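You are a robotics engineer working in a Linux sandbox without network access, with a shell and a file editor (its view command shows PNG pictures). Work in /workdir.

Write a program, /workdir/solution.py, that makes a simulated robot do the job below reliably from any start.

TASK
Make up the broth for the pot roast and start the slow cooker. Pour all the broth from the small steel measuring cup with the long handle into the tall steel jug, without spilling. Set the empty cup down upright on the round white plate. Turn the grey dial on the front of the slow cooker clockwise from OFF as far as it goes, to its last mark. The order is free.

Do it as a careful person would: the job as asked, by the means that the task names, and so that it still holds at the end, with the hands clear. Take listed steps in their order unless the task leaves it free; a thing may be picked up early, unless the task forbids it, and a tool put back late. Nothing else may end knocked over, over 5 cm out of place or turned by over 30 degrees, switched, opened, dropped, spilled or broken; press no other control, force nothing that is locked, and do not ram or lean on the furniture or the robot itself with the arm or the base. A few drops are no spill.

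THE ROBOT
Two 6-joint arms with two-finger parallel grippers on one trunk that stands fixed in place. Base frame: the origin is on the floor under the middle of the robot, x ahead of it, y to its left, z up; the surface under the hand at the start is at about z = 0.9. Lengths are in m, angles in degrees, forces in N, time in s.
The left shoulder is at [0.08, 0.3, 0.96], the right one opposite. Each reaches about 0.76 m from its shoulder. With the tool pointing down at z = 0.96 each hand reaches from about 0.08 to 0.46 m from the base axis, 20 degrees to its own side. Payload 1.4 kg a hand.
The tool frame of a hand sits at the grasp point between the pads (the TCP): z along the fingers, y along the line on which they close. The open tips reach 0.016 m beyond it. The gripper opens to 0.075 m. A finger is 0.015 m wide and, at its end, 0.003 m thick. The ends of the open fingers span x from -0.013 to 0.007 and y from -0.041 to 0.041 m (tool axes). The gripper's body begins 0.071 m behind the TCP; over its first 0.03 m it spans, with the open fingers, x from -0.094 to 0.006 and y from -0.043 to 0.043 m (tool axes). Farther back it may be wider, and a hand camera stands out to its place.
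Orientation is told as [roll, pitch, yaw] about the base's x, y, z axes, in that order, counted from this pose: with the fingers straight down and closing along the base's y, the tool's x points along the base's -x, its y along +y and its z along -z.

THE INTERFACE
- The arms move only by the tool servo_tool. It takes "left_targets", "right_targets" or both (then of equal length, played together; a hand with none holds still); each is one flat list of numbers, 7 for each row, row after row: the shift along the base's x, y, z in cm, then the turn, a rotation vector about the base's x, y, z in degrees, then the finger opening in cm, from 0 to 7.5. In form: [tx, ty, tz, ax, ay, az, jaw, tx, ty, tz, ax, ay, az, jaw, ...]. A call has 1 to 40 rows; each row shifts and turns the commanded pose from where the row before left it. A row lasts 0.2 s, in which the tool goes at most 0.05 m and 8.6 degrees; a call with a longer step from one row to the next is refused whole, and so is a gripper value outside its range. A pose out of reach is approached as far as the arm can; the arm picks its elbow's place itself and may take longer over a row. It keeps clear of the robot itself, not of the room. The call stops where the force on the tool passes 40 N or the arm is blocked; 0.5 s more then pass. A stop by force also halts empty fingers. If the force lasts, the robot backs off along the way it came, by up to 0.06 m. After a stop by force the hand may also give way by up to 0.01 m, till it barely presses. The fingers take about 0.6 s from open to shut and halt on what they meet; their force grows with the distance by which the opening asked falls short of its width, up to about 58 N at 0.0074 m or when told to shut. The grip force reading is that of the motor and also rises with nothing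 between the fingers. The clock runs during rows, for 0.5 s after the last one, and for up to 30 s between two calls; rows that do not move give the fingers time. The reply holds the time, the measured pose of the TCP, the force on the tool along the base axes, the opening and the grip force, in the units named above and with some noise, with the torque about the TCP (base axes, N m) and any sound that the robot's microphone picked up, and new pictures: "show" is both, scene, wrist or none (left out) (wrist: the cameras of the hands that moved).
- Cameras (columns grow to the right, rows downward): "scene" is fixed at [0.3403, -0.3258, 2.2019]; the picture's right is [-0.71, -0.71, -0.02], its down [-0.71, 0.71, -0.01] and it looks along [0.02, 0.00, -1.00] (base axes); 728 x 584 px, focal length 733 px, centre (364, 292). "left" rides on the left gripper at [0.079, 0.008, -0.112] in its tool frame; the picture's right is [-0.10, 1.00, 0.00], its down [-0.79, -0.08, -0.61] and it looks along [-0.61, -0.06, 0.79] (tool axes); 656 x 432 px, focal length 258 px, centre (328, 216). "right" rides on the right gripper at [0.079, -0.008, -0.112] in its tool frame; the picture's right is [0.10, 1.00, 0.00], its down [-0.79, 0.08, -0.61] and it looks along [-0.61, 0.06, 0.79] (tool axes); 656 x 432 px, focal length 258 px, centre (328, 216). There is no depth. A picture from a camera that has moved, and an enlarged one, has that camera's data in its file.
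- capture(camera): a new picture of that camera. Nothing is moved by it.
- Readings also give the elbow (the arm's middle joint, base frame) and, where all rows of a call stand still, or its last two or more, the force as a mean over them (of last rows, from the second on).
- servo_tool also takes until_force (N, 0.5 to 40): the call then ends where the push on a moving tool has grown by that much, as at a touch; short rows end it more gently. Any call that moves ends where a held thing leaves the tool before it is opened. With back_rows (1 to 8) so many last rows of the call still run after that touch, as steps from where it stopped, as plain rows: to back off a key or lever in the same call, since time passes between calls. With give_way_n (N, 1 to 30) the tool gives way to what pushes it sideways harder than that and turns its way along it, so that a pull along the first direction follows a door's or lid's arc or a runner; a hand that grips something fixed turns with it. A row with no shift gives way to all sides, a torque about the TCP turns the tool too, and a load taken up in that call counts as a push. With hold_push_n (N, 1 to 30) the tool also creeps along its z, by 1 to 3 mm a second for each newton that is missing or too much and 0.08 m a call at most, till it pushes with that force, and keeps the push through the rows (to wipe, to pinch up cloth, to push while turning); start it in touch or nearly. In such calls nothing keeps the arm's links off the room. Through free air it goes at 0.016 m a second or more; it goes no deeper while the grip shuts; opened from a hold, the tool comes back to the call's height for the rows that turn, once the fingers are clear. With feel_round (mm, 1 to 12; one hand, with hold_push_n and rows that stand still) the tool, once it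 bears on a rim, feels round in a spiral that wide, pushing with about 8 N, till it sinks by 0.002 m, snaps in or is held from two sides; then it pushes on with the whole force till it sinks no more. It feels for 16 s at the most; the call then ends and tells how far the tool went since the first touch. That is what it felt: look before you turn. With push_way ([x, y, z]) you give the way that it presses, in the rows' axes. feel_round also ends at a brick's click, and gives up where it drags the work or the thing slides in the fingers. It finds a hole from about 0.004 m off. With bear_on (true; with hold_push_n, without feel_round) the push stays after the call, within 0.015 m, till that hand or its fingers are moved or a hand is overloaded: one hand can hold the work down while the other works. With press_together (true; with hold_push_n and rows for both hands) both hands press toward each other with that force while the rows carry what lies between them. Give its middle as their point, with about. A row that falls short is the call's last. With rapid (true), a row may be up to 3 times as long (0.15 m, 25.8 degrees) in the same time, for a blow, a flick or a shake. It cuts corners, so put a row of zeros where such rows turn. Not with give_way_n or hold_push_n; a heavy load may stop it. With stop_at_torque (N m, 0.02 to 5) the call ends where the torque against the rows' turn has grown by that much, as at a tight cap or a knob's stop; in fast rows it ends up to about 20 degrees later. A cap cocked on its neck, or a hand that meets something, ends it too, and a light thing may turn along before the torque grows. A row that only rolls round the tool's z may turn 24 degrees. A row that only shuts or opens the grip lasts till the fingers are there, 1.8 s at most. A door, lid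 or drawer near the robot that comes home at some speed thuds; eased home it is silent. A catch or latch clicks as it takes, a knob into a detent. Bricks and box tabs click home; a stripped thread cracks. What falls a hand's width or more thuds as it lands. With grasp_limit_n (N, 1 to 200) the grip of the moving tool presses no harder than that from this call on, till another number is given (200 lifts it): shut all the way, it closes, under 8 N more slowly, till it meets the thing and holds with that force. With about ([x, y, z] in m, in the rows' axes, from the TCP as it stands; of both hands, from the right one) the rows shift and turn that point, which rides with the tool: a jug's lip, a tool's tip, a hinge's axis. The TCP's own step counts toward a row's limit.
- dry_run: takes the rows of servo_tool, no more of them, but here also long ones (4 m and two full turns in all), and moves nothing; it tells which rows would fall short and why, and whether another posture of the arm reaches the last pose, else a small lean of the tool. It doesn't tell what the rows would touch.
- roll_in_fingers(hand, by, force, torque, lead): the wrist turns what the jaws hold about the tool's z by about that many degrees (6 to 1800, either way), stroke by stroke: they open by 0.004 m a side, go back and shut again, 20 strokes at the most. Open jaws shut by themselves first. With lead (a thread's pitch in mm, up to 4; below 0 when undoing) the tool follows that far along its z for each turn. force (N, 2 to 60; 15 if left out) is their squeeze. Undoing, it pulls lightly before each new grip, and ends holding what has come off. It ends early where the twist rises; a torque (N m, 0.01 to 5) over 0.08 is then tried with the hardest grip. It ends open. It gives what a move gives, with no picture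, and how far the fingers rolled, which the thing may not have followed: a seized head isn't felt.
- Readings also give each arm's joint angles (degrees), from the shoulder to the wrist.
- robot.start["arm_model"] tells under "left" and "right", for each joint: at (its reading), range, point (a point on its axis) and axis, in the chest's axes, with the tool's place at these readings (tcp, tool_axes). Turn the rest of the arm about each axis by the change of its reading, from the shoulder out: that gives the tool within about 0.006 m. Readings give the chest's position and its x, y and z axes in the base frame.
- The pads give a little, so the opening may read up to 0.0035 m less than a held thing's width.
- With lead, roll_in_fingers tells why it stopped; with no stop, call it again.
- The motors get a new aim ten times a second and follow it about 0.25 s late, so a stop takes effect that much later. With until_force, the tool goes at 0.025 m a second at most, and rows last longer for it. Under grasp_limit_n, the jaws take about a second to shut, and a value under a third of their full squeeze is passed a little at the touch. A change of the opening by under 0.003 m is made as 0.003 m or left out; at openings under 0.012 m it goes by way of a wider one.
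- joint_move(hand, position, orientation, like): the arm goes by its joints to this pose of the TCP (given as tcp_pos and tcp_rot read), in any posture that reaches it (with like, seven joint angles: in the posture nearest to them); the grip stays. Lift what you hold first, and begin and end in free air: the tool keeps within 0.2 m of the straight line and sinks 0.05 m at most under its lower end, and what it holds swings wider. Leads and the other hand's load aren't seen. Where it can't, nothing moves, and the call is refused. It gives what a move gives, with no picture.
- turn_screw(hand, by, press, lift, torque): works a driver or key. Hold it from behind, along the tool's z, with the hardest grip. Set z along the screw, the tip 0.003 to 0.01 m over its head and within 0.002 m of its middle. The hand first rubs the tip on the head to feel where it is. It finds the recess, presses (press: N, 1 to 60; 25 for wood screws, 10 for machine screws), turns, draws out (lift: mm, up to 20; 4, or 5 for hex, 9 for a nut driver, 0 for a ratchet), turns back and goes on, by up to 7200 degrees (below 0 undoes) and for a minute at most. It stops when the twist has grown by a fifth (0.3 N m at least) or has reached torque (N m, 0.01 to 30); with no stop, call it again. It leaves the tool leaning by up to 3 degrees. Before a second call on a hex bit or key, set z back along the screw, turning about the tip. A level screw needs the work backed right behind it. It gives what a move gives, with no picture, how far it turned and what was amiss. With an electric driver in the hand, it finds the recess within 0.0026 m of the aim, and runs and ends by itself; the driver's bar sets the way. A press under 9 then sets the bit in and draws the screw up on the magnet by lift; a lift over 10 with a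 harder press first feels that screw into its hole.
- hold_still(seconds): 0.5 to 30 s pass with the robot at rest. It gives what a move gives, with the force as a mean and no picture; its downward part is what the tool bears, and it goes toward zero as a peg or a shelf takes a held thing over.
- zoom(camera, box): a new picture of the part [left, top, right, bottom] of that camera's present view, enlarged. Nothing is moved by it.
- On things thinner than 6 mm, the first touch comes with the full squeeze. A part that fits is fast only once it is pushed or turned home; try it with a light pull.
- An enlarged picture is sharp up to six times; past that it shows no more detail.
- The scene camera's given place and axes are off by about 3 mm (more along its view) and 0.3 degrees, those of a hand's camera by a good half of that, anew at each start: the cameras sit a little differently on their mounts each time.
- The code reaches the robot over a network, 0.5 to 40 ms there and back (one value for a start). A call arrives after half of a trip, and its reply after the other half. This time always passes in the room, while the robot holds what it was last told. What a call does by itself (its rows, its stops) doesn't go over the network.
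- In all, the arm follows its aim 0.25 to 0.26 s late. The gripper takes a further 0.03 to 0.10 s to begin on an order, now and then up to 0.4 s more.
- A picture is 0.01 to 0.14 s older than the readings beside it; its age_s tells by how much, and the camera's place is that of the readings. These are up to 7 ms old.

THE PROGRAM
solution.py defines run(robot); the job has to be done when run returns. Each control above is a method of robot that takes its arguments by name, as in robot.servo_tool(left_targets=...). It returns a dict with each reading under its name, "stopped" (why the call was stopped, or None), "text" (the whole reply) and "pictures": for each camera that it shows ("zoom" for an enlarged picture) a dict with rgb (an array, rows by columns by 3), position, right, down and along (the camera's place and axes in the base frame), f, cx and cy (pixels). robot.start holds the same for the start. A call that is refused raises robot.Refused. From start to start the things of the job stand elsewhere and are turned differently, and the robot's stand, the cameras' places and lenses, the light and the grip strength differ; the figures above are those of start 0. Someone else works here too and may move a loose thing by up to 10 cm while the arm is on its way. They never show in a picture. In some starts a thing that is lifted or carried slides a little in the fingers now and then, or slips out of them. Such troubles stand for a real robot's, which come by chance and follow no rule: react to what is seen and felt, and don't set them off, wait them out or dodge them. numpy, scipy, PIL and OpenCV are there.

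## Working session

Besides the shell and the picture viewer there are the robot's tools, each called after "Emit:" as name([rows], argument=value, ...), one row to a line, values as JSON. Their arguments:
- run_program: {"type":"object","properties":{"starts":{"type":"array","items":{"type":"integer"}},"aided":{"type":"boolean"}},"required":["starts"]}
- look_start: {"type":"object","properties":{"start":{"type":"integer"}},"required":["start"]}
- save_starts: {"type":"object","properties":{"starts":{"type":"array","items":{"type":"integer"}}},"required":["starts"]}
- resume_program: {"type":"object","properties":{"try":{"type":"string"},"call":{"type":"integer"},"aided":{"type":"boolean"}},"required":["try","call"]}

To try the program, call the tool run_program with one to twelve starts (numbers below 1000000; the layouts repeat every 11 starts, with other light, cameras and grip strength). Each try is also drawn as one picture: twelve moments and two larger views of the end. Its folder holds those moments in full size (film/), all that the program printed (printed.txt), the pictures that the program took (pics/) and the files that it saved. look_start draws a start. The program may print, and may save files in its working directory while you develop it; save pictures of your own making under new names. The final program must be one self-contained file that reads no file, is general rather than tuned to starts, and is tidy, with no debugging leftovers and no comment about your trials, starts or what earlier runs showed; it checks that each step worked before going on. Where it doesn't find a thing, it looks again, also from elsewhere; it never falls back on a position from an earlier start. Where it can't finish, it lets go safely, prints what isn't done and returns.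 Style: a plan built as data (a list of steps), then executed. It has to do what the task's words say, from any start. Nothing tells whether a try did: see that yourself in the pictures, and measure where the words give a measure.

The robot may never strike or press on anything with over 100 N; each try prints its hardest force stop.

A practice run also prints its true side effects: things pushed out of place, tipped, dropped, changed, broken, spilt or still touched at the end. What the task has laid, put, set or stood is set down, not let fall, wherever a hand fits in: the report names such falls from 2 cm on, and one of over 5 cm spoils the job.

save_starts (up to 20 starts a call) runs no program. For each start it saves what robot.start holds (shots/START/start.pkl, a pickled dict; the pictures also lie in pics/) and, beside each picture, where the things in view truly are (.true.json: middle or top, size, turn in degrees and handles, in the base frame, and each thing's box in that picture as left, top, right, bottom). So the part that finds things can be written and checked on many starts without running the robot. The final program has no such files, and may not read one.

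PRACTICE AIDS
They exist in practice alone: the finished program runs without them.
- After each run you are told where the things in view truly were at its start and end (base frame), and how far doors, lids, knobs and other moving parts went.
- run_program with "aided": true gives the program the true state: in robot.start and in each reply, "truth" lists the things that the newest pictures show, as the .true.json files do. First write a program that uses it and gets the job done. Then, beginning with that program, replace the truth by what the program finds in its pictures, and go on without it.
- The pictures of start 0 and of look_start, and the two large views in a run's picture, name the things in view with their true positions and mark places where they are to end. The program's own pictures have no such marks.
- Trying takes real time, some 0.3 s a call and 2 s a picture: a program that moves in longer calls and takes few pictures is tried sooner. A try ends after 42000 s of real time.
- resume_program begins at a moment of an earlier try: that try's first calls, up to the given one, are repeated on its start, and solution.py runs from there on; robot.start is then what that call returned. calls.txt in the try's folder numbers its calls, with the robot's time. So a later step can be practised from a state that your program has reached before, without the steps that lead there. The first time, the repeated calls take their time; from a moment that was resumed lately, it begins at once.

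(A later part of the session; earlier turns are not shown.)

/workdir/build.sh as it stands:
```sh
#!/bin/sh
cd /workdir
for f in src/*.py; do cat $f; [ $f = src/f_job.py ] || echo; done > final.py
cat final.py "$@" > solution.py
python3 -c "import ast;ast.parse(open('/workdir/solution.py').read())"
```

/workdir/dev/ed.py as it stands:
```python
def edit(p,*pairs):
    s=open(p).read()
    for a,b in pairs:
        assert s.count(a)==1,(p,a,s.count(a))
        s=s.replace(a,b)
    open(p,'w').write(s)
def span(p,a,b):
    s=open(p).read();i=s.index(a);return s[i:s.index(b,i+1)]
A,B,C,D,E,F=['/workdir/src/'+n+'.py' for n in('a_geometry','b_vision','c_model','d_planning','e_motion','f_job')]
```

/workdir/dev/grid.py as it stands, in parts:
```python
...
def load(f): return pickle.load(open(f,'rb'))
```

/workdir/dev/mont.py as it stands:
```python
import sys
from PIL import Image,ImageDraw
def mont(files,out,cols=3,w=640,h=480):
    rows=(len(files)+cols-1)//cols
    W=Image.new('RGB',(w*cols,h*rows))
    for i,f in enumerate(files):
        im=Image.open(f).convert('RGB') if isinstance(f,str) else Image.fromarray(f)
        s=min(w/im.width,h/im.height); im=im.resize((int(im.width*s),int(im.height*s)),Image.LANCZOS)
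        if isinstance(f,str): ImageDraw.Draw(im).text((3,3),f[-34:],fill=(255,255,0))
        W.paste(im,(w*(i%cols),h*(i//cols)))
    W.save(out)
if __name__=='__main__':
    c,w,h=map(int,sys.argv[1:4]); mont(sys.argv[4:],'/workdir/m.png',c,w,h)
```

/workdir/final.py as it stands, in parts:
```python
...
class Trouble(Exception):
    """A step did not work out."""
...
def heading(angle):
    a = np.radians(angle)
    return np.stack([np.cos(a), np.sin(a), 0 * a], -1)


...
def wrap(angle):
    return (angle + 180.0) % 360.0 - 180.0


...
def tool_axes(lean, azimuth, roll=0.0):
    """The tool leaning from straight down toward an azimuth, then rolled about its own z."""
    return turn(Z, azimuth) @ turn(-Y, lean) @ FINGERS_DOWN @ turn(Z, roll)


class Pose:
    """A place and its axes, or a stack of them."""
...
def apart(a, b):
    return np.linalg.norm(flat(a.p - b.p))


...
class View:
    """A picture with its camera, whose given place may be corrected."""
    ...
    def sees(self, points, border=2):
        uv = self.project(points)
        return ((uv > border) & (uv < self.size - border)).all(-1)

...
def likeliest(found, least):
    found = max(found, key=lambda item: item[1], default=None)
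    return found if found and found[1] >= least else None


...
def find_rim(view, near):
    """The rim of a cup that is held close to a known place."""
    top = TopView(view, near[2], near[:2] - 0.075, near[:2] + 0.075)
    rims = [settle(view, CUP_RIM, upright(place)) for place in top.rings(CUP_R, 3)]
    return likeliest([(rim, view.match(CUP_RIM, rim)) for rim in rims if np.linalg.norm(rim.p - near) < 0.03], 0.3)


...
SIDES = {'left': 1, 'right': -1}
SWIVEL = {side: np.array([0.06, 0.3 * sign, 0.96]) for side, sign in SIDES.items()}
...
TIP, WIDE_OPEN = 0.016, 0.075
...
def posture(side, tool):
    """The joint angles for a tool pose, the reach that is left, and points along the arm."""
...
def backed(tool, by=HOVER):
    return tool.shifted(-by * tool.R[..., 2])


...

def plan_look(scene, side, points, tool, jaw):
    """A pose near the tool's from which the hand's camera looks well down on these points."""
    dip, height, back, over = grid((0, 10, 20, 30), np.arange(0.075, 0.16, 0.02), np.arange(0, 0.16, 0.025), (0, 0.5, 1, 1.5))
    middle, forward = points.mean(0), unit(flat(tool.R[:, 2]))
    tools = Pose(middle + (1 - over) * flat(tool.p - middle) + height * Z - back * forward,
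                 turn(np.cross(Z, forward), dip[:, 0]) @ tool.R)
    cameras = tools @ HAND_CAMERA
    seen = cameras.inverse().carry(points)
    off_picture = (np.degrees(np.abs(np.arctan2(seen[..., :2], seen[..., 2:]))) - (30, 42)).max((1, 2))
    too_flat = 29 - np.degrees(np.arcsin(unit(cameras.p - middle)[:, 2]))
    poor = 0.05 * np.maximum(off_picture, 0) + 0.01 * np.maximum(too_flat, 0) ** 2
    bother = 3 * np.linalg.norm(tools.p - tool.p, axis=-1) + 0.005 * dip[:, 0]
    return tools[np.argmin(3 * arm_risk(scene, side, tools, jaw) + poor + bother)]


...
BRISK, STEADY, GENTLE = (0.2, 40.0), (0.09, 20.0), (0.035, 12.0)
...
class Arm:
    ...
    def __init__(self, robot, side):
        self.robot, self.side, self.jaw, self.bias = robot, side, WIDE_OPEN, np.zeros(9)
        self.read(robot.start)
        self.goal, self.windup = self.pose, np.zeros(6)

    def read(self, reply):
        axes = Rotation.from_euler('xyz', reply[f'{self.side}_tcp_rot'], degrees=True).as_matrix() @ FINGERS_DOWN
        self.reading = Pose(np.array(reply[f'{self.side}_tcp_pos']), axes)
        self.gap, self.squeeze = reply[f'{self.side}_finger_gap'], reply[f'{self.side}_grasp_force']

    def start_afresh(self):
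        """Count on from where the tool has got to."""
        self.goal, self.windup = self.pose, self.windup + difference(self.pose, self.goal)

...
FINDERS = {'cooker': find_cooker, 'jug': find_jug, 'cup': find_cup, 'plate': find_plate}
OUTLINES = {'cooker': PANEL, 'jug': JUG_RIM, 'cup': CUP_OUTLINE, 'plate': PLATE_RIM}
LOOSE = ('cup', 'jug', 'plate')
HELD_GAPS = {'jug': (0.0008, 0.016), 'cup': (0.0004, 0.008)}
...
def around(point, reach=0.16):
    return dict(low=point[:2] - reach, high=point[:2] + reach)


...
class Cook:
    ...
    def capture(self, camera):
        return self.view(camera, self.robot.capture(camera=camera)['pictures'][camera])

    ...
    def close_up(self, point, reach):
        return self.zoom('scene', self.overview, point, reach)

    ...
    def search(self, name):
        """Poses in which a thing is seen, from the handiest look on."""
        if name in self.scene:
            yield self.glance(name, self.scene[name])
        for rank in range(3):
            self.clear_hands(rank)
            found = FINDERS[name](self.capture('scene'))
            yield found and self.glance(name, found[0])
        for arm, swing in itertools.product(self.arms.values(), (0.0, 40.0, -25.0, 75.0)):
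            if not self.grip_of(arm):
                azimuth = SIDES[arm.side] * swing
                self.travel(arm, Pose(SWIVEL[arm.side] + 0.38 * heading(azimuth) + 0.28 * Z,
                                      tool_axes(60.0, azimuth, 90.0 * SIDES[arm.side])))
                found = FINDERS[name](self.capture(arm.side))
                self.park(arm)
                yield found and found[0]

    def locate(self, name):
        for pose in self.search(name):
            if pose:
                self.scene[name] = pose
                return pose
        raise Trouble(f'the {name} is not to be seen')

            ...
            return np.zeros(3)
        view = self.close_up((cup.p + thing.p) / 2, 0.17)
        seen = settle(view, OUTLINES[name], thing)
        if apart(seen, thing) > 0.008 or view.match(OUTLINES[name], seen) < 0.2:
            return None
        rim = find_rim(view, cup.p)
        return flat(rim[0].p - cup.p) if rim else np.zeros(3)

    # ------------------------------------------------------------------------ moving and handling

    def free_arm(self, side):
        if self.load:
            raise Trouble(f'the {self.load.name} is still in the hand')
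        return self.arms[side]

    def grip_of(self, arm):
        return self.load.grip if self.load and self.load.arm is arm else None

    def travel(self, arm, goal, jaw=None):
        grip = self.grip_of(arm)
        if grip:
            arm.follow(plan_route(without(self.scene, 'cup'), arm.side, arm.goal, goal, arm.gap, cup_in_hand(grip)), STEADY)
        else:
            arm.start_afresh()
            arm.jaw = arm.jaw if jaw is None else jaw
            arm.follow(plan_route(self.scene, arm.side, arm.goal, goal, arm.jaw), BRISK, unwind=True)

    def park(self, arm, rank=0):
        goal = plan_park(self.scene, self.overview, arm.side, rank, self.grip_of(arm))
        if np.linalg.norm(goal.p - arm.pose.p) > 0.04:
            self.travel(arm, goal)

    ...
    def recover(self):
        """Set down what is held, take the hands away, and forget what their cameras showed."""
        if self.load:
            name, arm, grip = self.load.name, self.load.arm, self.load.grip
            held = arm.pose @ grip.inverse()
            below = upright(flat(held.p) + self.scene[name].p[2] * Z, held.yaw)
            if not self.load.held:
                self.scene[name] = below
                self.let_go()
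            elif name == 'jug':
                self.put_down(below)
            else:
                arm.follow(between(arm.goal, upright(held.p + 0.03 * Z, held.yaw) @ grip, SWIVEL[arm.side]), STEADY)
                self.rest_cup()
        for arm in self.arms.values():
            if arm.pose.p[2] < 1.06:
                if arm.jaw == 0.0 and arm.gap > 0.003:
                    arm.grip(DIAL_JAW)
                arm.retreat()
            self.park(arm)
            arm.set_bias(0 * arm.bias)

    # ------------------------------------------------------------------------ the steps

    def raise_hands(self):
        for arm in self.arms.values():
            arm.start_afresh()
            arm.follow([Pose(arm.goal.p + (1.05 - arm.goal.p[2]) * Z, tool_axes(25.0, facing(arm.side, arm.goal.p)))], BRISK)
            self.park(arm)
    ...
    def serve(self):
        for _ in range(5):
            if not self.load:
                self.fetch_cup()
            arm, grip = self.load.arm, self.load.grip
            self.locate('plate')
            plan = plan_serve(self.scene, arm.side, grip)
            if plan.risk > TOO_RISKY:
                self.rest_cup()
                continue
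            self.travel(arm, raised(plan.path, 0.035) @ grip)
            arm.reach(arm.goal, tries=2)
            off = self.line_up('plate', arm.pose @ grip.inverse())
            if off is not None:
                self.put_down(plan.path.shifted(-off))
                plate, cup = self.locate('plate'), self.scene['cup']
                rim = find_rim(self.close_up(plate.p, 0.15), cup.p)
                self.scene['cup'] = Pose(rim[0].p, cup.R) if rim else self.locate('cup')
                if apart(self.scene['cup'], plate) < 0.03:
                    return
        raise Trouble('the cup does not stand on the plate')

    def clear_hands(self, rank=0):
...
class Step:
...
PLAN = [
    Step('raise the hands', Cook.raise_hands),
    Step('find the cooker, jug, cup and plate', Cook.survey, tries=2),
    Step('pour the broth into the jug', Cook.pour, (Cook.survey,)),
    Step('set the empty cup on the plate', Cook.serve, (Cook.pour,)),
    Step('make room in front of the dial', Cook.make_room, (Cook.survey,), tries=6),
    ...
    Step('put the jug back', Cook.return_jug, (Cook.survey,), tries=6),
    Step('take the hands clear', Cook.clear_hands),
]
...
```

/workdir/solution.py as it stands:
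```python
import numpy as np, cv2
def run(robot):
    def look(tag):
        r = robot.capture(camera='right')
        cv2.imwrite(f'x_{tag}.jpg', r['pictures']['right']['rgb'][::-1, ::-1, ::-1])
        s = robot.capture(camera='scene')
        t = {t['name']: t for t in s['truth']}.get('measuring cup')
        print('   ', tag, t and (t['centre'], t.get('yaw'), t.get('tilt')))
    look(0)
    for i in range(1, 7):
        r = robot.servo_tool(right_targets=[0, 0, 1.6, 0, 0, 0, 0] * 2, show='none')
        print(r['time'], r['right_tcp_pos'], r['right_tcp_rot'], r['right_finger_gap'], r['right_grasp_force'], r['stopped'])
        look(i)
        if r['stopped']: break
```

```bash
cd /workdir && python3 - <<'E'
exec(open('/workdir/dev/ed.py').read())
edit(E,('''        self.read(robot.start)
        self.goal, self.windup = self.pose, np.zeros(6)
''','''        self.read(robot.start)
        self.anchor()
'''),
('''    def start_afresh(self):
''','''    def anchor(self):
        """Take the tool to be where it is told to be."""
        self.goal, self.windup = self.pose, np.zeros(6)

    def start_afresh(self):
'''),
('''                self.goal, self.windup = self.pose, np.zeros(6)
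                if reply['stopped']:''','''                self.anchor()
                if reply['stopped']:'''))
edit(F,('''arm.jaw), BRISK, unwind=True)
''','''arm.jaw), BRISK, unwind=True)
            arm.anchor()
'''))
E
./build.sh
cat > dev/lk.py <<'E'
import glob,pickle,sys
exec(open('/workdir/final.py').read())
np.set_printoptions(suppress=True,precision=3)
for r in sys.argv[1:]:
  for f in sorted(glob.glob(f'runs/{r}/p*_[lr].pkl')):
    d=pickle.load(open(f,'rb'))
    side='left' if f.endswith('l.pkl') else 'right'
    if d['tcp'][side][0][2]<1.2: continue
    v=View(d['pic'],Pose(*d['fix']))
    out=[]
    for n in ('jug','plate','cup','cooker'):
        g=FINDERS[n](v);t=d['scene'][n][0]
        out.append(f"{n}{'+' if v.sees(t) else '-'} "+(f"{np.linalg.norm(g[0].p-t)*1000:.0f}mm m{g[1]:.2f}" if g else 'none'))
    print(f[5:],d['tcp'][side][0],' | '.join(out))
E
python3 dev/lk.py 028_start14 030_start109 030_start111| awk 'NR<=8 || /109|111/' | head -24
```

```text
028_start14/p26_l.pkl [0.436 0.303 1.235] jug+ none | plate+ 45mm m0.27 | cup+ none | cooker+ none
028_start14/p27_l.pkl [0.348 0.545 1.24 ] jug- none | plate+ none | cup- none | cooker- none
028_start14/p28_l.pkl [0.402 0.144 1.239] jug+ 118mm m0.47 | plate- none | cup+ 478mm m0.40 | cooker+ none
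028_start14/p34_l.pkl [0.438 0.303 1.238] jug+ none | plate+ 45mm m0.28 | cup+ none | cooker+ none
028_start14/p35_l.pkl [0.347 0.545 1.239] jug- none | plate+ none | cup- none | cooker- none
028_start14/p36_l.pkl [0.403 0.142 1.238] jug+ 120mm m0.43 | plate- none | cup+ 100mm m0.39 | cooker+ none
028_start14/p42_l.pkl [0.437 0.302 1.238] jug+ none | plate+ 45mm m0.27 | cup+ none | cooker+ none
028_start14/p43_l.pkl [0.349 0.545 1.242] jug- none | plate+ none | cup- none | cooker- none
030_start109/p33_l.pkl [0.434 0.302 1.238] jug+ none | plate+ 2mm m0.61 | cup+ none | cooker+ none
030_start109/p34_l.pkl [0.345 0.544 1.238] jug- none | plate+ none | cup- none | cooker- none
030_start109/p35_l.pkl [0.403 0.14  1.242] jug+ none | plate- none | cup+ 716mm m0.39 | cooker+ none
030_start109/p44_l.pkl [0.435 0.301 1.239] jug+ none | plate+ 2mm m0.59 | cup+ none | cooker+ none
030_start109/p45_l.pkl [0.344 0.544 1.242] jug- none | plate+ none | cup- none | cooker- none
030_start109/p46_l.pkl [0.399 0.143 1.239] jug+ 14mm m0.32 | plate- none | cup+ 7mm m0.38 | cooker+ none
030_start109/p55_l.pkl [0.434 0.303 1.243] jug+ none | plate+ 1mm m0.53 | cup+ none | cooker+ none
030_start109/p56_l.pkl [0.345 0.544 1.243] jug- none | plate+ none | cup- none | cooker- none
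030_start109/p57_l.pkl [0.399 0.142 1.242] jug+ none | plate- none | cup+ 6mm m0.40 | cooker+ none
030_start109/p66_l.pkl [0.434 0.302 1.24 ] jug+ none | plate+ 2mm m0.54 | cup+ 332mm m0.34 | cooker+ none
```

```bash
cd /workdir && python3 - <<'E'
exec(open('/workdir/dev/ed.py').read())
edit(F,('''        for arm, swing in itertools.product(self.arms.values(), (0.0, 40.0, -25.0, 75.0)):
            if not self.grip_of(arm):
                azimuth = SIDES[arm.side] * swing
                self.travel(arm, Pose(SWIVEL[arm.side] + 0.38 * heading(azimuth) + 0.28 * Z,
                                      tool_axes(60.0, azimuth, 90.0 * SIDES[arm.side])))
                found = FINDERS[name](self.capture(arm.side))
                self.park(arm)
                yield found and found[0]
''','''        for arm in self.arms.values():
            if not self.grip_of(arm):
                yield self.look_out(arm, name)

    def look_out(self, arm, name):
        """Sweep the counter with a hand's camera. It places only those things well that lie steeply below it."""
        found = []
        for tool in lookouts(arm.side):
            self.travel(arm, tool, WIDE_OPEN)
            found.append(FINDERS[name](self.capture(arm.side), **around(backed(tool, -0.1).p, 0.18)))
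        self.park(arm)
        found = likeliest(filter(None, found), 0.0)
        return found and found[0]
'''))
edit(D,('''def plan_look(''','''def lookouts(side):
    """Poses high over the counter in which the hand's camera looks down beside the fingers."""
    azimuths = SIDES[side] * np.arange(-30.0, 76.0, 15.0)
    return Pose(SWIVEL[side] + 0.46 * heading(azimuths) + 0.22 * Z, tool_axes(46.0, azimuths, 100.0 * SIDES[side]))


def plan_look('''))
E
cat > dev/w_look.py <<'E'

def _sweep(c):
    for a in c.arms.values(): c.look_out(a, 'plate')
PLAN[2:] = [Step('sweep', _sweep, tries=1)]
E
./build.sh dev/trace.py dev/w_look.py; python3 - <<'E'
exec(open('/workdir/final.py').read())
for s in SIDES:
    a,sl,_=posture(s,lookouts(s));print(a.round()[[0,-1]],sl[0])
E
```

```text
[[-37.  10.  66.  59.   5.  95.]
 [ 68.  10.  66.  59.   5.  95.]] 0.051660784245969205
[[ 37.  10.  66.  59.  -5. -95.]
 [-68.  10.  66.  59.  -5. -95.]] 0.051660784245969205
```

Emit:
run_program(starts=[14,22,13,20], aided=true)

```text
start 14: the program ran to its end; ended at 52 s after 43 calls; force stops 0; side effects: none; picture: runs/032_start14/film.png
truly, at the start (base frame, m): measuring cup middle [0.649, 0.07, 0.926], turned -92.0 degrees; steel jug middle [0.584, -0.146, 0.964], turned -113.0 degrees; side plate middle [0.587, 0.34, 0.91], turned -178.0 degrees; heat dial middle [0.786, -0.205, 0.972], turned to -60.0 degrees (shut -60.0, open 60.0); top drawer unit drawer middle [0.712, 0.362, 0.779], slid to 0.0 (shut 0.0, open 0.475); right pantry cupboard door middle [0.514, -0.399, 0.511], turned to 0.0 degrees (shut 0.0, open 108.0); second drawer unit drawer middle [0.712, 0.362, 0.635], slid to 0.0 (shut 0.0, open 0.475); red potato middle [0.813,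 0.347, 0.939], turned -45.0 degrees; left pantry cupboard door middle [0.514, -0.101, 0.511], turned to 0.0 degrees (shut 0.0, open 108.0)
truly, at the end (base frame, m): measuring cup middle [0.649, 0.07, 0.926], turned -92.0 degrees; steel jug middle [0.584, -0.146, 0.964], turned -113.0 degrees; side plate middle [0.587, 0.34, 0.91], turned -178.0 degrees; heat dial middle [0.786, -0.205, 0.972], turned to -60.0 degrees (shut -60.0, open 60.0)
truly, parts that move: heat dial turns from -60 (shut) to 60 (open) degrees: -60 at the start, -60 to -60 on the way, -60 at the end; top drawer unit drawer slides from 0 (shut) to 475 (open) mm: 0 at the start, 0 to 0 on the way, 0 at the end; right pantry cupboard door turns from 0 (shut) to 108 (open) degrees: 0 at the start, 0 to 0 on the way, 0 at the end; second drawer unit drawer slides from 0 (shut) to 475 (open) mm: 0 at the start, 0 to 0 on the way, 0 at the end; left pantry cupboard door turns from 0 (shut) to 108 (open) degrees: 0 at the start, 0 to 0 on the way, 0 at the end; dial turns from 0 (shut) to 355 (open) degrees: 0 at the start, 0 to 0 on the way, 0 at the end; clear key slides from 0 (shut) to 2 (open) mm: -0 at the start, -0 to -0 on the way, -0 at the end; timer key slides from 0 (shut) to 2 (open) mm: -0 at the start, -0 to -0 on the way, -0 at the end

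start 22: the program ran to its end; ended at 54 s after 44 calls; force stops 0; side effects: none; picture: runs/032_start22/film.png
truly, at the start (base frame, m): measuring cup middle [0.458, -0.442, 0.926], turned -95.0 degrees; steel jug middle [0.316, -0.654, 0.964], turned 159.0 degrees; side plate middle [0.6, -0.249, 0.91], turned 45.0 degrees; heat dial middle [0.375, -0.736, 0.972], turned to -60.0 degrees (shut -60.0, open 60.0); timer key middle [0.337, -0.788, 0.963], slid to -0.0 (shut 0.0, open 0.002); onion piece middle [0.405, -0.824, 1.066], turned -51.0 degrees; onion piece middle [0.461, -0.775, 1.065], turned 153.0 degrees; onion piece middle [0.373, -0.864, 1.065], turned -163.0 degrees; onion piece middle [0.407, -0.857, 1.066], turned -173.0 degrees; onion piece middle [0.502, -0.764, 1.065], turned -54.0 degrees; onion piece middle [0.494, -0.774, 1.065], turned -46.0 degrees; onion piece middle [0.517, -0.766, 1.066], turned -66.0 degrees; onion piece middle [0.387, -0.897, 1.065], turned -159.0 degrees; onion piece middle [0.363, -0.914, 1.065], turned -101.0 degrees; onion piece middle [0.338, -0.925, 1.066], turned -112.0 degrees; onion piece middle [0.509, -0.796, 1.067], turned -88.0 degrees
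truly, at the end (base frame, m): measuring cup middle [0.458, -0.442, 0.926], turned -95.0 degrees; steel jug middle [0.316, -0.654, 0.964], turned 159.0 degrees; side plate middle [0.6, -0.249, 0.91], turned 45.0 degrees; heat dial middle [0.375, -0.736, 0.972], turned to -60.0 degrees (shut -60.0, open 60.0); clear key middle [0.309, -0.815, 0.963], slid to -0.0 (shut 0.0, open 0.002)
truly, parts that move: heat dial turns from -60 (shut) to 60 (open) degrees: -60 at the start, -60 to -60 on the way, -60 at the end; timer key slides from 0 (shut) to 2 (open) mm: -0 at the start, -0 to -0 on the way, -0 at the end; clear key slides from 0 (shut) to 2 (open) mm: -0 at the start, -0 to -0 on the way, -0 at the end; dial turns from 0 (shut) to 355 (open) degrees: 0 at the start, 0 to 0 on the way, 0 at the end; top drawer unit drawer slides from 0 (shut) to 475 (open) mm: 0 at the start, 0 to 0 on the way, 0 at the end

start 13: the program ran to its end; ended at 51 s after 43 calls; force stops 0; side effects: none; picture: runs/032_start13/film.png
truly, at the start (base frame, m): measuring cup middle [0.471, 0.08, 0.926], turned 174.0 degrees; steel jug middle [0.54, -0.195, 0.964], turned 56.0 degrees; side plate middle [0.46, 0.28, 0.91], turned -90.0 degrees; heat dial middle [0.686, -0.205, 0.972], turned to -60.0 degrees (shut -60.0, open 60.0); top drawer unit drawer middle [0.612, 0.362, 0.779], slid to 0.0 (shut 0.0, open 0.475); bay leaf middle [0.665, 0.135, 0.905], turned -86.0 degrees; red potato middle [0.653, 0.385, 0.939], turned -45.0 degrees; herb dish middle [0.68, 0.135, 0.909], turned -90.0 degrees; right pantry cupboard door middle [0.414, -0.399, 0.511], turned to 0.0 degrees (shut 0.0, open 108.0); bay leaf middle [0.694, 0.135, 0.905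], turned -95.0 degrees; second drawer unit drawer middle [0.612, 0.362, 0.635], slid to 0.0 (shut 0.0, open 0.475); kitchen timer middle [0.73, 0.26, 0.917], turned -78.0 degrees; dial middle [0.73, 0.26, 0.948], turned to 0.0 degrees (shut 0.0, open 355.0); left pantry cupboard door middle [0.414, -0.101, 0.511], turned to 0.0 degrees (shut 0.0, open 108.0)
truly, at the end (base frame, m): measuring cup middle [0.471, 0.08, 0.926], turned 174.0 degrees; steel jug middle [0.54, -0.195, 0.964], turned 56.0 degrees; side plate middle [0.46, 0.28, 0.91], turned -90.0 degrees; heat dial middle [0.686, -0.205, 0.972], turned to -60.0 degrees (shut -60.0, open 60.0)
truly, parts that move: heat dial turns from -60 (shut) to 60 (open) degrees: -60 at the start, -60 to -60 on the way, -60 at the end; top drawer unit drawer slides from 0 (shut) to 475 (open) mm: 0 at the start, 0 to 0 on the way, 0 at the end; right pantry cupboard door turns from 0 (shut) to 108 (open) degrees: 0 at the start, 0 to 0 on the way, 0 at the end; second drawer unit drawer slides from 0 (shut) to 475 (open) mm: 0 at the start, 0 to 0 on the way, 0 at the end; dial turns from 0 (shut) to 355 (open) degrees: 0 at the start, 0 to 0 on the way, 0 at the end; left pantry cupboard door turns from 0 (shut) to 108 (open) degrees: 0 at the start, 0 to 0 on the way, 0 at the end; clear key slides from 0 (shut) to 2 (open) mm: -0 at the start, -0 to -0 on the way, -0 at the end; timer key slides from 0 (shut) to 2 (open) mm: -0 at the start, -0 to -0 on the way, -0 at the end

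start 20: the program ran to its end; ended at 51 s after 43 calls; force stops 0; side effects: none; picture: runs/032_start20/film.png
truly, at the start (base frame, m): measuring cup middle [0.574, -0.009, 0.926], turned -151.0 degrees; steel jug middle [0.649, -0.313, 0.964], turned 167.0 degrees; side plate middle [0.553, 0.18, 0.91], turned -90.0 degrees; heat dial middle [0.786, -0.305, 0.972], turned to -60.0 degrees (shut -60.0, open 60.0); top drawer unit drawer middle [0.712, 0.262, 0.779], slid to 0.0 (shut 0.0, open 0.475); second drawer unit drawer middle [0.712, 0.262, 0.635], slid to 0.0 (shut 0.0, open 0.475); left pantry cupboard door middle [0.514, -0.201, 0.511], turned to 0.0 degrees (shut 0.0, open 108.0); garlic bulb middle [0.743, 0.535, 0.948], turned -90.0 degrees; wooden board middle [0.808, 0.415, 0.911], turned -87.0 degrees; right pantry cupboard door middle [0.514, -0.499, 0.511], turned to 0.0 degrees (shut 0.0, open 108.0); bay leaf middle [0.758, 0.035, 0.905], turned -86.0 degrees; kitchen timer middle [0.823, 0.16, 0.917], turned -78.0 degrees
truly, at the end (base frame, m): measuring cup middle [0.574, -0.009, 0.926], turned -151.0 degrees; steel jug middle [0.649, -0.313, 0.964], turned 167.0 degrees; side plate middle [0.553, 0.18, 0.91], turned -90.0 degrees; heat dial middle [0.786, -0.305, 0.972], turned to -60.0 degrees (shut -60.0, open 60.0)
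truly, parts that move: heat dial turns from -60 (shut) to 60 (open) degrees: -60 at the start, -60 to -60 on the way, -60 at the end; top drawer unit drawer slides from 0 (shut) to 475 (open) mm: 0 at the start, 0 to 0 on the way, 0 at the end; second drawer unit drawer slides from 0 (shut) to 475 (open) mm: 0 at the start, 0 to 0 on the way, 0 at the end; left pantry cupboard door turns from 0 (shut) to 108 (open) degrees: 0 at the start, 0 to 0 on the way, 0 at the end; right pantry cupboard door turns from 0 (shut) to 108 (open) degrees: 0 at the start, 0 to 0 on the way, 0 at the end; dial turns from 0 (shut) to 355 (open) degrees: 0 at the start, 0 to 0 on the way, 0 at the end; timer key slides from 0 (shut) to 2 (open) mm: -0 at the start, -0 to -0 on the way, -0 at the end; clear key slides from 0 (shut) to 2 (open) mm: -0 at the start, -0 to -0 on the way, -0 at the end
```

```bash
cd /workdir && cat > dev/lk.py <<'E'
import glob,pickle,sys
exec(open('/workdir/final.py').read())
np.set_printoptions(suppress=True,precision=3)
for r in sys.argv[1:]:
  res={}
  for f in sorted(glob.glob(f'runs/{r}/p*_[lr].pkl')):
    d=pickle.load(open(f,'rb'))
    side='left' if f.endswith('l.pkl') else 'right'
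    v=View(d['pic'],Pose(*d['fix']));tool=Pose(*d['tcp'][side])
    for n in ('jug','plate','cup','cooker'):
        g=FINDERS[n](v,**around(backed(tool,-.1).p,.18));t=Pose(*d['scene'][n])
        if g: res.setdefault(n,[]).append(f"{side[0]}:{np.linalg.norm(g[0].p-t.p)*1000:.0f}mm"+(f"/{wrap(g[0].yaw-t.yaw):.0f}d" if n!='plate' else '')+f" m{g[1]:.2f}")
  print(r)
  for n in res: print('  ',n,' | '.join(res[n]))
E
python3 dev/lk.py 032_start14 032_start22 032_start13 032_start20; cd runs/032_start14; python3 /workdir/dev/mont.py 4 328 216 $(ls p*_[lr].jpg | sed -n '1,4p;9,12p'); ls /workdir/m.png m.png 2>/dev/null
```

```text
032_start14
   cup l:29mm/3d m0.70 | r:10mm/-3d m0.78
   plate l:30mm m0.26 | l:33mm m0.31
   jug r:5mm/80d m0.69 | r:8mm/-98d m0.65
032_start22
   plate r:9mm m0.32 | r:12mm m0.37 | r:20mm m0.41
   cup r:7mm/-3d m0.88
   jug r:8mm/-4d m0.39 | r:17mm/68d m0.51
   cooker r:16mm/-2d m0.16
032_start13
   cup l:6mm/-1d m0.90 | l:7mm/-0d m0.64 | l:270mm/25d m0.36 | r:19mm/-7d m0.63
   plate l:3mm m0.39 | l:1mm m0.58 | l:4mm m0.37
   jug r:14mm/-6d m0.66 | r:13mm/-6d m0.39
032_start20
   cup l:8mm/3d m0.89 | l:6mm/4d m0.88 | r:22mm/-1d m0.86 | r:30mm/-2d m0.56 | r:351mm/-62d m0.38
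   plate l:5mm m0.60 | l:3mm m0.47 | r:39mm m0.38
   jug r:16mm/0d m0.65 | r:23mm/-4d m0.58
/workdir/m.png
```

```bash
cd /workdir && sed -i 's/-.1).p,.18)/-.14).p,.2)/' dev/lk.py && python3 dev/lk.py 032_start14 032_start22 032_start13 032_start20
```

```text
032_start14
   cup l:30mm/2d m0.70 | l:31mm/2d m0.76 | r:10mm/-3d m0.78 | r:350mm/24d m0.34
   plate l:30mm m0.26 | l:33mm m0.31
   jug r:5mm/80d m0.69 | r:9mm/-98d m0.65
032_start22
   plate r:10mm m0.32 | r:12mm m0.37 | r:19mm m0.41
   cup r:7mm/-3d m0.88
   jug r:8mm/-4d m0.39 | r:17mm/68d m0.51
   cooker r:15mm/-4d m0.16 | r:21mm/-2d m0.15
032_start13
   jug l:8mm/-4d m0.62 | r:14mm/-6d m0.66 | r:13mm/-6d m0.39
   cup l:6mm/-1d m0.91 | l:7mm/-0d m0.64 | l:270mm/25d m0.36 | l:603mm/116d m0.36 | r:19mm/-7d m0.62
   plate l:3mm m0.39 | l:1mm m0.58 | l:4mm m0.37
032_start20
   cup l:8mm/3d m0.89 | l:6mm/4d m0.87 | l:255mm/-7d m0.35 | r:22mm/-1d m0.86 | r:30mm/-2d m0.56 | r:351mm/-62d m0.38 | r:350mm/-74d m0.42
   plate l:5mm m0.60 | l:3mm m0.47 | r:27mm m0.33
   jug r:16mm/0d m0.65 | r:23mm/-4d m0.58
```

View /workdir/m.png

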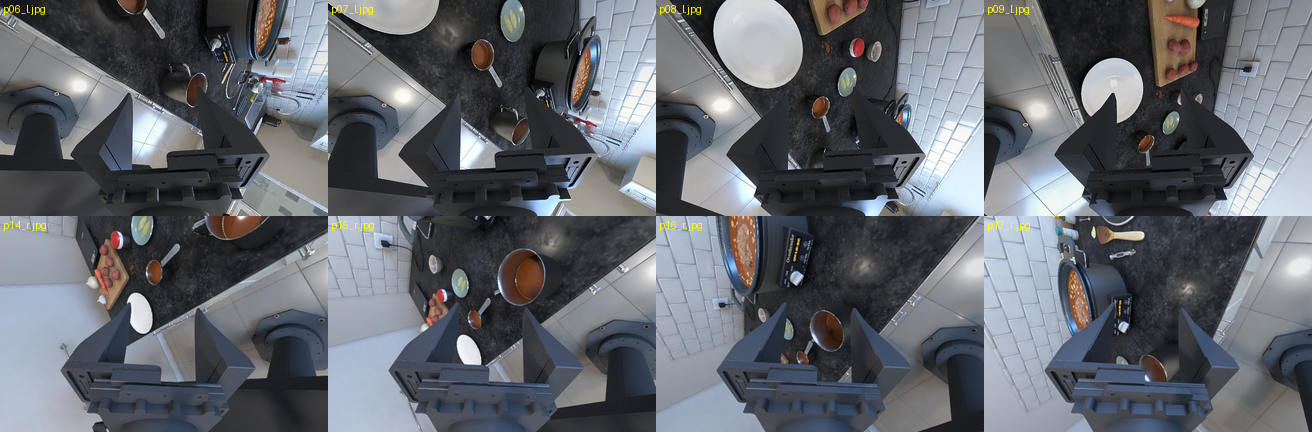

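```bash
cd /workdir && python3 - <<'E'
exec(open('/workdir/dev/ed.py').read())
edit(F,('''        for arm in self.arms.values():
            if not self.grip_of(arm):
                yield self.look_out(arm, name)

    def look_out(self, arm, name):
        """Sweep the counter with a hand's camera. It places only those things well that lie steeply below it."""
        found = []
        for tool in lookouts(arm.side):
            self.travel(arm, tool, WIDE_OPEN)
            found.append(FINDERS[name](self.capture(arm.side), **around(backed(tool, -0.1).p, 0.18)))
        self.park(arm)
        found = likeliest(filter(None, found), 0.0)
        return found and found[0]
''','''        yield self.look_out(name)

    def look_out(self, name):
        """Sweep the counter with the free hands' cameras. They place only those things well that lie close below."""
        found = []
        for arm in self.arms.values():
            if not self.grip_of(arm):
                for tool in lookouts(arm.side):
                    self.travel(arm, tool, WIDE_OPEN)
                    found.append(FINDERS[name](self.capture(arm.side), **around(backed(tool, -0.12).p, 0.19)))
                self.park(arm)
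        found = likeliest(filter(None, found), CLOSE_MERITS[name])
        return found and found[0]
'''),
("LOOSE = (","CLOSE_MERITS = {'cooker': 0.15, 'jug': 0.35, 'cup': 0.48, 'plate': 0.28}\nLOOSE = ("))
E
cat > dev/w_rest.py <<'E'

# ======================= development: raise a false alarm once while the full cup is held and once with the empty one
_R = set()
_lu = Cook.line_up
def _lu2(self, name, cup):
    if name not in _R:
        _R.add(name); raise Trouble('FAKE alarm at ' + name)
    return _lu(self, name, cup)
Cook.line_up = _lu2
PLAN[4:7] = []
E
./build.sh dev/trace.py dev/w_rest.py
```

```text
(no output)
```

Emit:
run_program(starts=[112,118,121,120], aided=true)

```text
start 112: the program ran to its end; ended at 192 s after 129 calls; force stops 0; side effects: none; picture: runs/033_start112/film.png
truly, at the start (base frame, m): measuring cup middle [0.471, 0.08, 0.926], turned 174.0 degrees; steel jug middle [0.54, -0.195, 0.964], turned 56.0 degrees; side plate middle [0.46, 0.28, 0.91], turned -90.0 degrees; heat dial middle [0.686, -0.205, 0.972], turned to -60.0 degrees (shut -60.0, open 60.0); top drawer unit drawer middle [0.612, 0.362, 0.779], slid to 0.0 (shut 0.0, open 0.475); bay leaf middle [0.665, 0.135, 0.905], turned -86.0 degrees; herb dish middle [0.68, 0.135, 0.909], turned -90.0 degrees; right pantry cupboard door middle [0.414, -0.399, 0.511], turned to 0.0 degrees (shut 0.0, open 108.0); bay leaf middle [0.694, 0.135, 0.905], turned -95.0 degrees; second drawer unit drawer middle [0.612, 0.362, 0.635], slid to 0.0 (shut 0.0, open 0.475); left pantry cupboard door middle [0.414, -0.101, 0.511], turned to 0.0 degrees (shut 0.0, open 108.0)
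truly, at the end (base frame, m): measuring cup middle [0.42, 0.272, 0.932], turned -165.0 degrees; steel jug middle [0.54, -0.195, 0.964], turned 56.0 degrees; side plate middle [0.46, 0.28, 0.91], turned -90.0 degrees; heat dial middle [0.686, -0.205, 0.972], turned to -60.0 degrees (shut -60.0, open 60.0)
truly, parts that move: heat dial turns from -60 (shut) to 60 (open) degrees: -60 at the start, -60 to -60 on the way, -60 at the end; top drawer unit drawer slides from 0 (shut) to 475 (open) mm: 0 at the start, 0 to 0 on the way, 0 at the end; right pantry cupboard door turns from 0 (shut) to 108 (open) degrees: 0 at the start, 0 to 0 on the way, 0 at the end; second drawer unit drawer slides from 0 (shut) to 475 (open) mm: 0 at the start, 0 to 0 on the way, 0 at the end; left pantry cupboard door turns from 0 (shut) to 108 (open) degrees: 0 at the start, 0 to 0 on the way, 0 at the end; timer key slides from 0 (shut) to 2 (open) mm: -0 at the start, -0 to -0 on the way, -0 at the end; dial turns from 0 (shut) to 355 (open) degrees: 0 at the start, 0 to 0 on the way, 0 at the end; clear key slides from 0 (shut) to 2 (open) mm: -0 at the start, -0 to -0 on the way, -0 at the end
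Trying to pour the broth into the jug: FAKE alarm at jug.
Trying to set the empty cup on the plate: FAKE alarm at plate.

start 118: the program ran to its end; ended at 208 s after 137 calls; force stops 0; side effects: none; picture: runs/033_start118/film.png
truly, at the start (base frame, m): measuring cup middle [0.657, 0.046, 0.926], turned 107.0 degrees; steel jug middle [0.601, -0.156, 0.964], turned 125.0 degrees; side plate middle [0.562, 0.352, 0.91], turned 170.0 degrees; heat dial middle [0.786, -0.205, 0.972], turned to -60.0 degrees (shut -60.0, open 60.0); top drawer unit drawer middle [0.712, 0.362, 0.779], slid to 0.0 (shut 0.0, open 0.475); right pantry cupboard door middle [0.514, -0.399, 0.511], turned to 0.0 degrees (shut 0.0, open 108.0); second drawer unit drawer middle [0.712, 0.362, 0.635], slid to 0.0 (shut 0.0, open 0.475); left pantry cupboard door middle [0.514, -0.101, 0.511], turned to 0.0 degrees (shut 0.0, open 108.0)
truly, at the end (base frame, m): measuring cup middle [0.545, 0.394, 0.932], turned 117.0 degrees; steel jug middle [0.601, -0.156, 0.964], turned 125.0 degrees; side plate middle [0.562, 0.352, 0.91], turned 170.0 degrees; heat dial middle [0.786, -0.205, 0.972], turned to -60.0 degrees (shut -60.0, open 60.0)
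truly, parts that move: heat dial turns from -60 (shut) to 60 (open) degrees: -60 at the start, -60 to -60 on the way, -60 at the end; top drawer unit drawer slides from 0 (shut) to 475 (open) mm: 0 at the start, 0 to 0 on the way, 0 at the end; right pantry cupboard door turns from 0 (shut) to 108 (open) degrees: 0 at the start, 0 to 0 on the way, 0 at the end; second drawer unit drawer slides from 0 (shut) to 475 (open) mm: 0 at the start, 0 to 0 on the way, 0 at the end; left pantry cupboard door turns from 0 (shut) to 108 (open) degrees: 0 at the start, 0 to 0 on the way, 0 at the end; dial turns from 0 (shut) to 355 (open) degrees: 0 at the start, 0 to 0 on the way, 0 at the end
Trying to pour the broth into the jug: FAKE alarm at jug.
Trying to set the empty cup on the plate: FAKE alarm at plate.

start 121: the program ran to its end; ended at 229 s after 150 calls; force stops 0; side effects: none; picture: runs/033_start121/film.png
truly, at the start (base frame, m): measuring cup middle [0.458, -0.442, 0.926], turned -95.0 degrees; steel jug middle [0.316, -0.654, 0.964], turned 159.0 degrees; side plate middle [0.6, -0.249, 0.91], turned 45.0 degrees; heat dial middle [0.375, -0.736, 0.972], turned to -60.0 degrees (shut -60.0, open 60.0); timer key middle [0.337, -0.788, 0.963], slid to -0.0 (shut 0.0, open 0.002)
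truly, at the end (base frame, m): measuring cup middle [0.596, -0.294, 0.932], turned -106.0 degrees; steel jug middle [0.316, -0.654, 0.964], turned 159.0 degrees; side plate middle [0.6, -0.249, 0.91], turned 45.0 degrees; heat dial middle [0.375, -0.736, 0.972], turned to -60.0 degrees (shut -60.0, open 60.0); clear key middle [0.309, -0.815, 0.963], slid to -0.0 (shut 0.0, open 0.002)
truly, parts that move: heat dial turns from -60 (shut) to 60 (open) degrees: -60 at the start, -60 to -60 on the way, -60 at the end; timer key slides from 0 (shut) to 2 (open) mm: -0 at the start, -0 to -0 on the way, -0 at the end; clear key slides from 0 (shut) to 2 (open) mm: -0 at the start, -0 to -0 on the way, -0 at the end; dial turns from 0 (shut) to 355 (open) degrees: 0 at the start, 0 to 0 on the way, 0 at the end; top drawer unit drawer slides from 0 (shut) to 475 (open) mm: 0 at the start, 0 to 0 on the way, 0 at the end; crockery cupboard drawer slides from 0 (shut) to 475 (open) mm: 0 at the start, 0 to 0 on the way, 0 at the end; right pantry cupboard door turns from 0 (shut) to 108 (open) degrees: 0 at the start, 0 to 0 on the way, 0 at the end; second drawer unit drawer slides from 0 (shut) to 475 (open) mm: 0 at the start, 0 to 0 on the way, 0 at the end
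Trying to pour the broth into the jug: FAKE alarm at jug.
Trying to set the empty cup on the plate: FAKE alarm at plate.
Trying to set the empty cup on the plate: the fingers have missed the cup.

start 120: the program ran to its end; ended at 246 s after 152 calls; force stops 0; side effects: broth jug was pushed out of place; picture: runs/033_start120/film.png
truly, at the start (base frame, m): measuring cup middle [0.691, -0.033, 0.926], turned -85.0 degrees; steel jug middle [0.603, -0.23, 0.964], turned -74.0 degrees; side plate middle [0.585, 0.201, 0.91], turned -88.0 degrees; heat dial middle [0.786, -0.255, 0.972], turned to -60.0 degrees (shut -60.0, open 60.0); top drawer unit drawer middle [0.712, 0.312, 0.779], slid to 0.0 (shut 0.0, open 0.475); second drawer unit drawer middle [0.712, 0.312, 0.635], slid to 0.0 (shut 0.0, open 0.475); red potato middle [0.813, 0.301, 0.939], turned -45.0 degrees; left pantry cupboard door middle [0.514, -0.151, 0.511], turned to 0.0 degrees (shut 0.0, open 108.0); right pantry cupboard door middle [0.514, -0.449, 0.511], turned to 0.0 degrees (shut 0.0, open 108.0); red potato middle [0.828, 0.398, 0.939], turned -61.0 degrees
truly, at the end (base frame, m): measuring cup middle [0.578, 0.162, 0.932], turned -99.0 degrees; steel jug middle [0.59, -0.321, 0.964], turned -67.0 degrees; side plate middle [0.585, 0.201, 0.91], turned -88.0 degrees; heat dial middle [0.786, -0.255, 0.972], turned to -60.0 degrees (shut -60.0, open 60.0)
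truly, parts that move: heat dial turns from -60 (shut) to 60 (open) degrees: -60 at the start, -60 to -60 on the way, -60 at the end; top drawer unit drawer slides from 0 (shut) to 475 (open) mm: 0 at the start, 0 to 0 on the way, 0 at the end; second drawer unit drawer slides from 0 (shut) to 475 (open) mm: 0 at the start, 0 to 0 on the way, 0 at the end; left pantry cupboard door turns from 0 (shut) to 108 (open) degrees: 0 at the start, 0 to 0 on the way, 0 at the end; right pantry cupboard door turns from 0 (shut) to 108 (open) degrees: 0 at the start, 0 to 0 on the way, 0 at the end; timer key slides from 0 (shut) to 2 (open) mm: -0 at the start, -0 to -0 on the way, -0 at the end; clear key slides from 0 (shut) to 2 (open) mm: -0 at the start, -0 to -0 on the way, -0 at the end; dial turns from 0 (shut) to 355 (open) degrees: 0 at the start, 0 to 0 on the way, 0 at the end
Trying to pour the broth into the jug: FAKE alarm at jug.
Trying to set the empty cup on the plate: FAKE alarm at plate.
```

```bash
cd /workdir && grep -B26 -A8 "missed" runs/033_start121/trace.txt | cut -c1-200 | head -60
```

```text
 148.3 lift_cup
 148.3 travel 0.036
 152.8     r # 95 15 [ 0.068 -0.827  1.033] err [-0.  2.  7.] [-0.3  1.1  0.3] gap 0.0356 0.0 F [-1.4, -2.2, 1.7] [0.15, 0.0, 0.05] 
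 152.8 confirm cup 0.008
 152.8    pic p28_sz # 96 cup ([0.023, -0.836, 0.926], 171.0, 0) jug ([0.316, -0.654, 0.964], 159.0, 0) dial -60.0
 152.8    cup None
 152.8 confirm jug 0.02
 152.8    pic p29_sz # 97 cup ([0.023, -0.836, 0.926], 171.0, 0) jug ([0.316, -0.654, 0.964], 159.0, 0) dial -60.0
 152.8    jug [ 0.304 -0.654  1.027] yaw -22 merit 0.59
 152.8 confirm plate 0.02
 152.8    pic p30_sz # 98 cup ([0.023, -0.836, 0.926], 171.0, 0) jug ([0.316, -0.654, 0.964], 159.0, 0) dial -60.0
 152.8    plate [ 0.609 -0.256  0.92 ] yaw 0 merit 0.47
 152.8    pic p31_r # 99 cup ([0.023, -0.836, 0.926], 171.0, 0) jug ([0.316, -0.654, 0.964], 159.0, 0) dial -60.0
 152.8    sight merit 0.37 shift [-22.426 -13.06    5.232] turn [-3.  -0.5  2.4]
 152.8    learn [ 1.6 -1.7  1.2  2.3  2.2  0.3] [12.  9.  0.]
 156.9     r # 100 12 [-0.037 -0.787  0.97 ] err [ 1. -2. -0.] [ 0.2 -0.4 -0.5] gap 0.0356 0.0 F [0.5, 1.2, 2.9] [0.1, -0.09, -0.07] 
 157.8     r # 101 2 [-0.037 -0.787  0.96 ] err [ 2. -2.  0.] [ 0.4 -0.5 -0.4] gap 0.0356 0.0 F [0.1, -0.1, 2.5] [0.08, -0.07, -0.03] 
 158.8     r # 102 2 [-0.037 -0.787  0.95 ] err [ 1. -2.  0.] [ 0.4 -0.5 -0.5] gap 0.0356 0.1 F [-0.3, -0.6, 2.7] [0.09, -0.1, -0.04] 
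 158.8 confirm cup
 158.8    pic p32_sz # 103 cup ([0.023, -0.836, 0.926], 171.0, 0) jug ([0.316, -0.654, 0.964], 159.0, 0) dial -60.0
 158.8    cup [ 0.072 -0.853  0.951] yaw 172 merit 0.53
 161.3     r # 104 8 [-0.028 -0.837  0.954] err [-1.  3.  4.] [-0.7 -0.2 -0.1] gap 0.0356 0.1 F [1.8, 4.9, 2.4] [-0.01, -0.03, 0.06] 
 162.0     r # 105 1 [-0.028 -0.841  0.954] err [-0. -1.  4.] [-0.6 -0.   0.2] gap 0.0356 0.1 F [1.0, 4.9, 0.6] [0.08, -0.03, -0.1] 
 162.8     r # 106 1 [-0.028 -0.841  0.953] err [-0. -1.  3.] [-0.6 -0.1  0.1] gap 0.0356 0.2 F [0.4, 3.9, 5.7] [0.33, -0.07, 0.05] 
 164.1     r # 107 3 [-0.025 -0.844  0.967] err [ 2. -4. 17.] [-2.8 -1.1  0.3] gap 0.0002 53.3 F [-0.6, -0.3, 4.6] [-0.16, -0.48, 0.08] 
 165.4     r # 108 3 [-0.026 -0.843  0.954] err [ -0.   1. -14.] [2.2 1.1 0. ] gap 0.036 0.1 F [-0.9, -0.5, 2.5] [0.11, -0.02, 0.06] 
 165.4   TROUBLE lift_cup the fingers have missed the cup
 165.4 recover
 165.4 park
 168.1     r # 109 11 [-0.038 -0.784  0.948] err [  1.   1. -23.] [ 3.2 -1.1 -0.7] gap 0.0362 0.0 F [-1.4, -2.9, -2.3] [0.06, -0.11, -0.05] 
 169.1     r # 110 2 [-0.036 -0.783  0.981] err [  2.   2. -25.] [ 3.1 -1.  -0.7] gap 0.0362 0.1 F [2.4, 0.5, -2.3] [-0.08, 0.03, -0.06] 
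 169.1 park
 169.1 travel
 172.9     r # 111 16 [-0.033 -0.501  1.113] err [ 0. -1. -7.] [ 0.3 -1.1 -0.5] gap 0.0362 0.0 F [-1.2, 0.2, 0.0] [-0.07, -0.02, -0.03] 
 172.9 locate cup
```

```bash
cd /workdir && python3 - <<'E'
exec(open('/workdir/dev/ed.py').read())
edit(F,('''                plate, cup = self.locate('plate'), self.scene['cup']
                rim = find_rim(self.close_up(plate.p, 0.15), cup.p)
                self.scene['cup'] = Pose(rim[0].p, cup.R) if rim else self.locate('cup')
                if apart(self.scene['cup'], plate) < 0.03:
                    return
        raise Trouble('the cup does not stand on the plate')
''','''                if self.cup_on_plate():
                    return
        raise Trouble('the cup does not stand on the plate')

    def review(self):
        if not self.cup_on_plate():
            self.serve()
'''),
('''    # ------------------------------------------------------------------------ moving and handling
''','''    def cup_on_plate(self):
        plate, cup = self.locate('plate'), self.scene['cup']
        rim = find_rim(self.close_up(plate.p, 0.15), cup.p)
        self.scene['cup'] = Pose(rim[0].p, cup.R) if rim else self.locate('cup')
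        return apart(self.scene['cup'], plate) < 0.03

    # ------------------------------------------------------------------------ moving and handling
'''),
('''    Step('take the hands clear\'''','''    Step('see that the cup still stands on the plate', Cook.review, (Cook.serve,), tries=2),
    Step('take the hands clear\''''))
E
./build.sh; awk 'length>120{print FILENAME": "FNR": "length}' src/*.py; python3 - <<'E'
import ast,re
s=open('/workdir/final.py').read();t=ast.parse(s)
names=set()
for n in ast.walk(t):
    if isinstance(n,(ast.FunctionDef,ast.ClassDef)): names.add(n.name)
for n in t.body:
    if isinstance(n,ast.Assign):
        for x in ast.walk(n):
            if isinstance(x,ast.Name) and isinstance(x.ctx,ast.Store): names.add(x.id)
print([n for n in names if len(re.findall(r'\b'+n+r'\b',s))<2])
for f in ast.walk(t):
    if isinstance(f,ast.FunctionDef):
        used={x.id for x in ast.walk(f) if isinstance(x,ast.Name) and isinstance(x.ctx,ast.Load)}
        st={x.id for x in ast.walk(f) if isinstance(x,ast.Name) and isinstance(x.ctx,ast.Store)}|{a.arg for a in f.args.args}
        u=st-used-{'_','self'}
        if u: print(f.name,u)
print(len(s.split('\n')))
E
python3 -m pyflakes final.py 2>&1 | head
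```

```text
src/c_model.py: 28: 121
src/c_model.py: 37: 122
src/d_planning.py: 110: 126
src/d_planning.py: 287: 124
src/d_planning.py: 342: 122
src/e_motion.py: 71: 126
src/f_job.py: 138: 124
src/f_job.py: 153: 122
src/f_job.py: 269: 125
['__matmul__', '__getitem__']
1496
python3.13: No module named pyflakes
```

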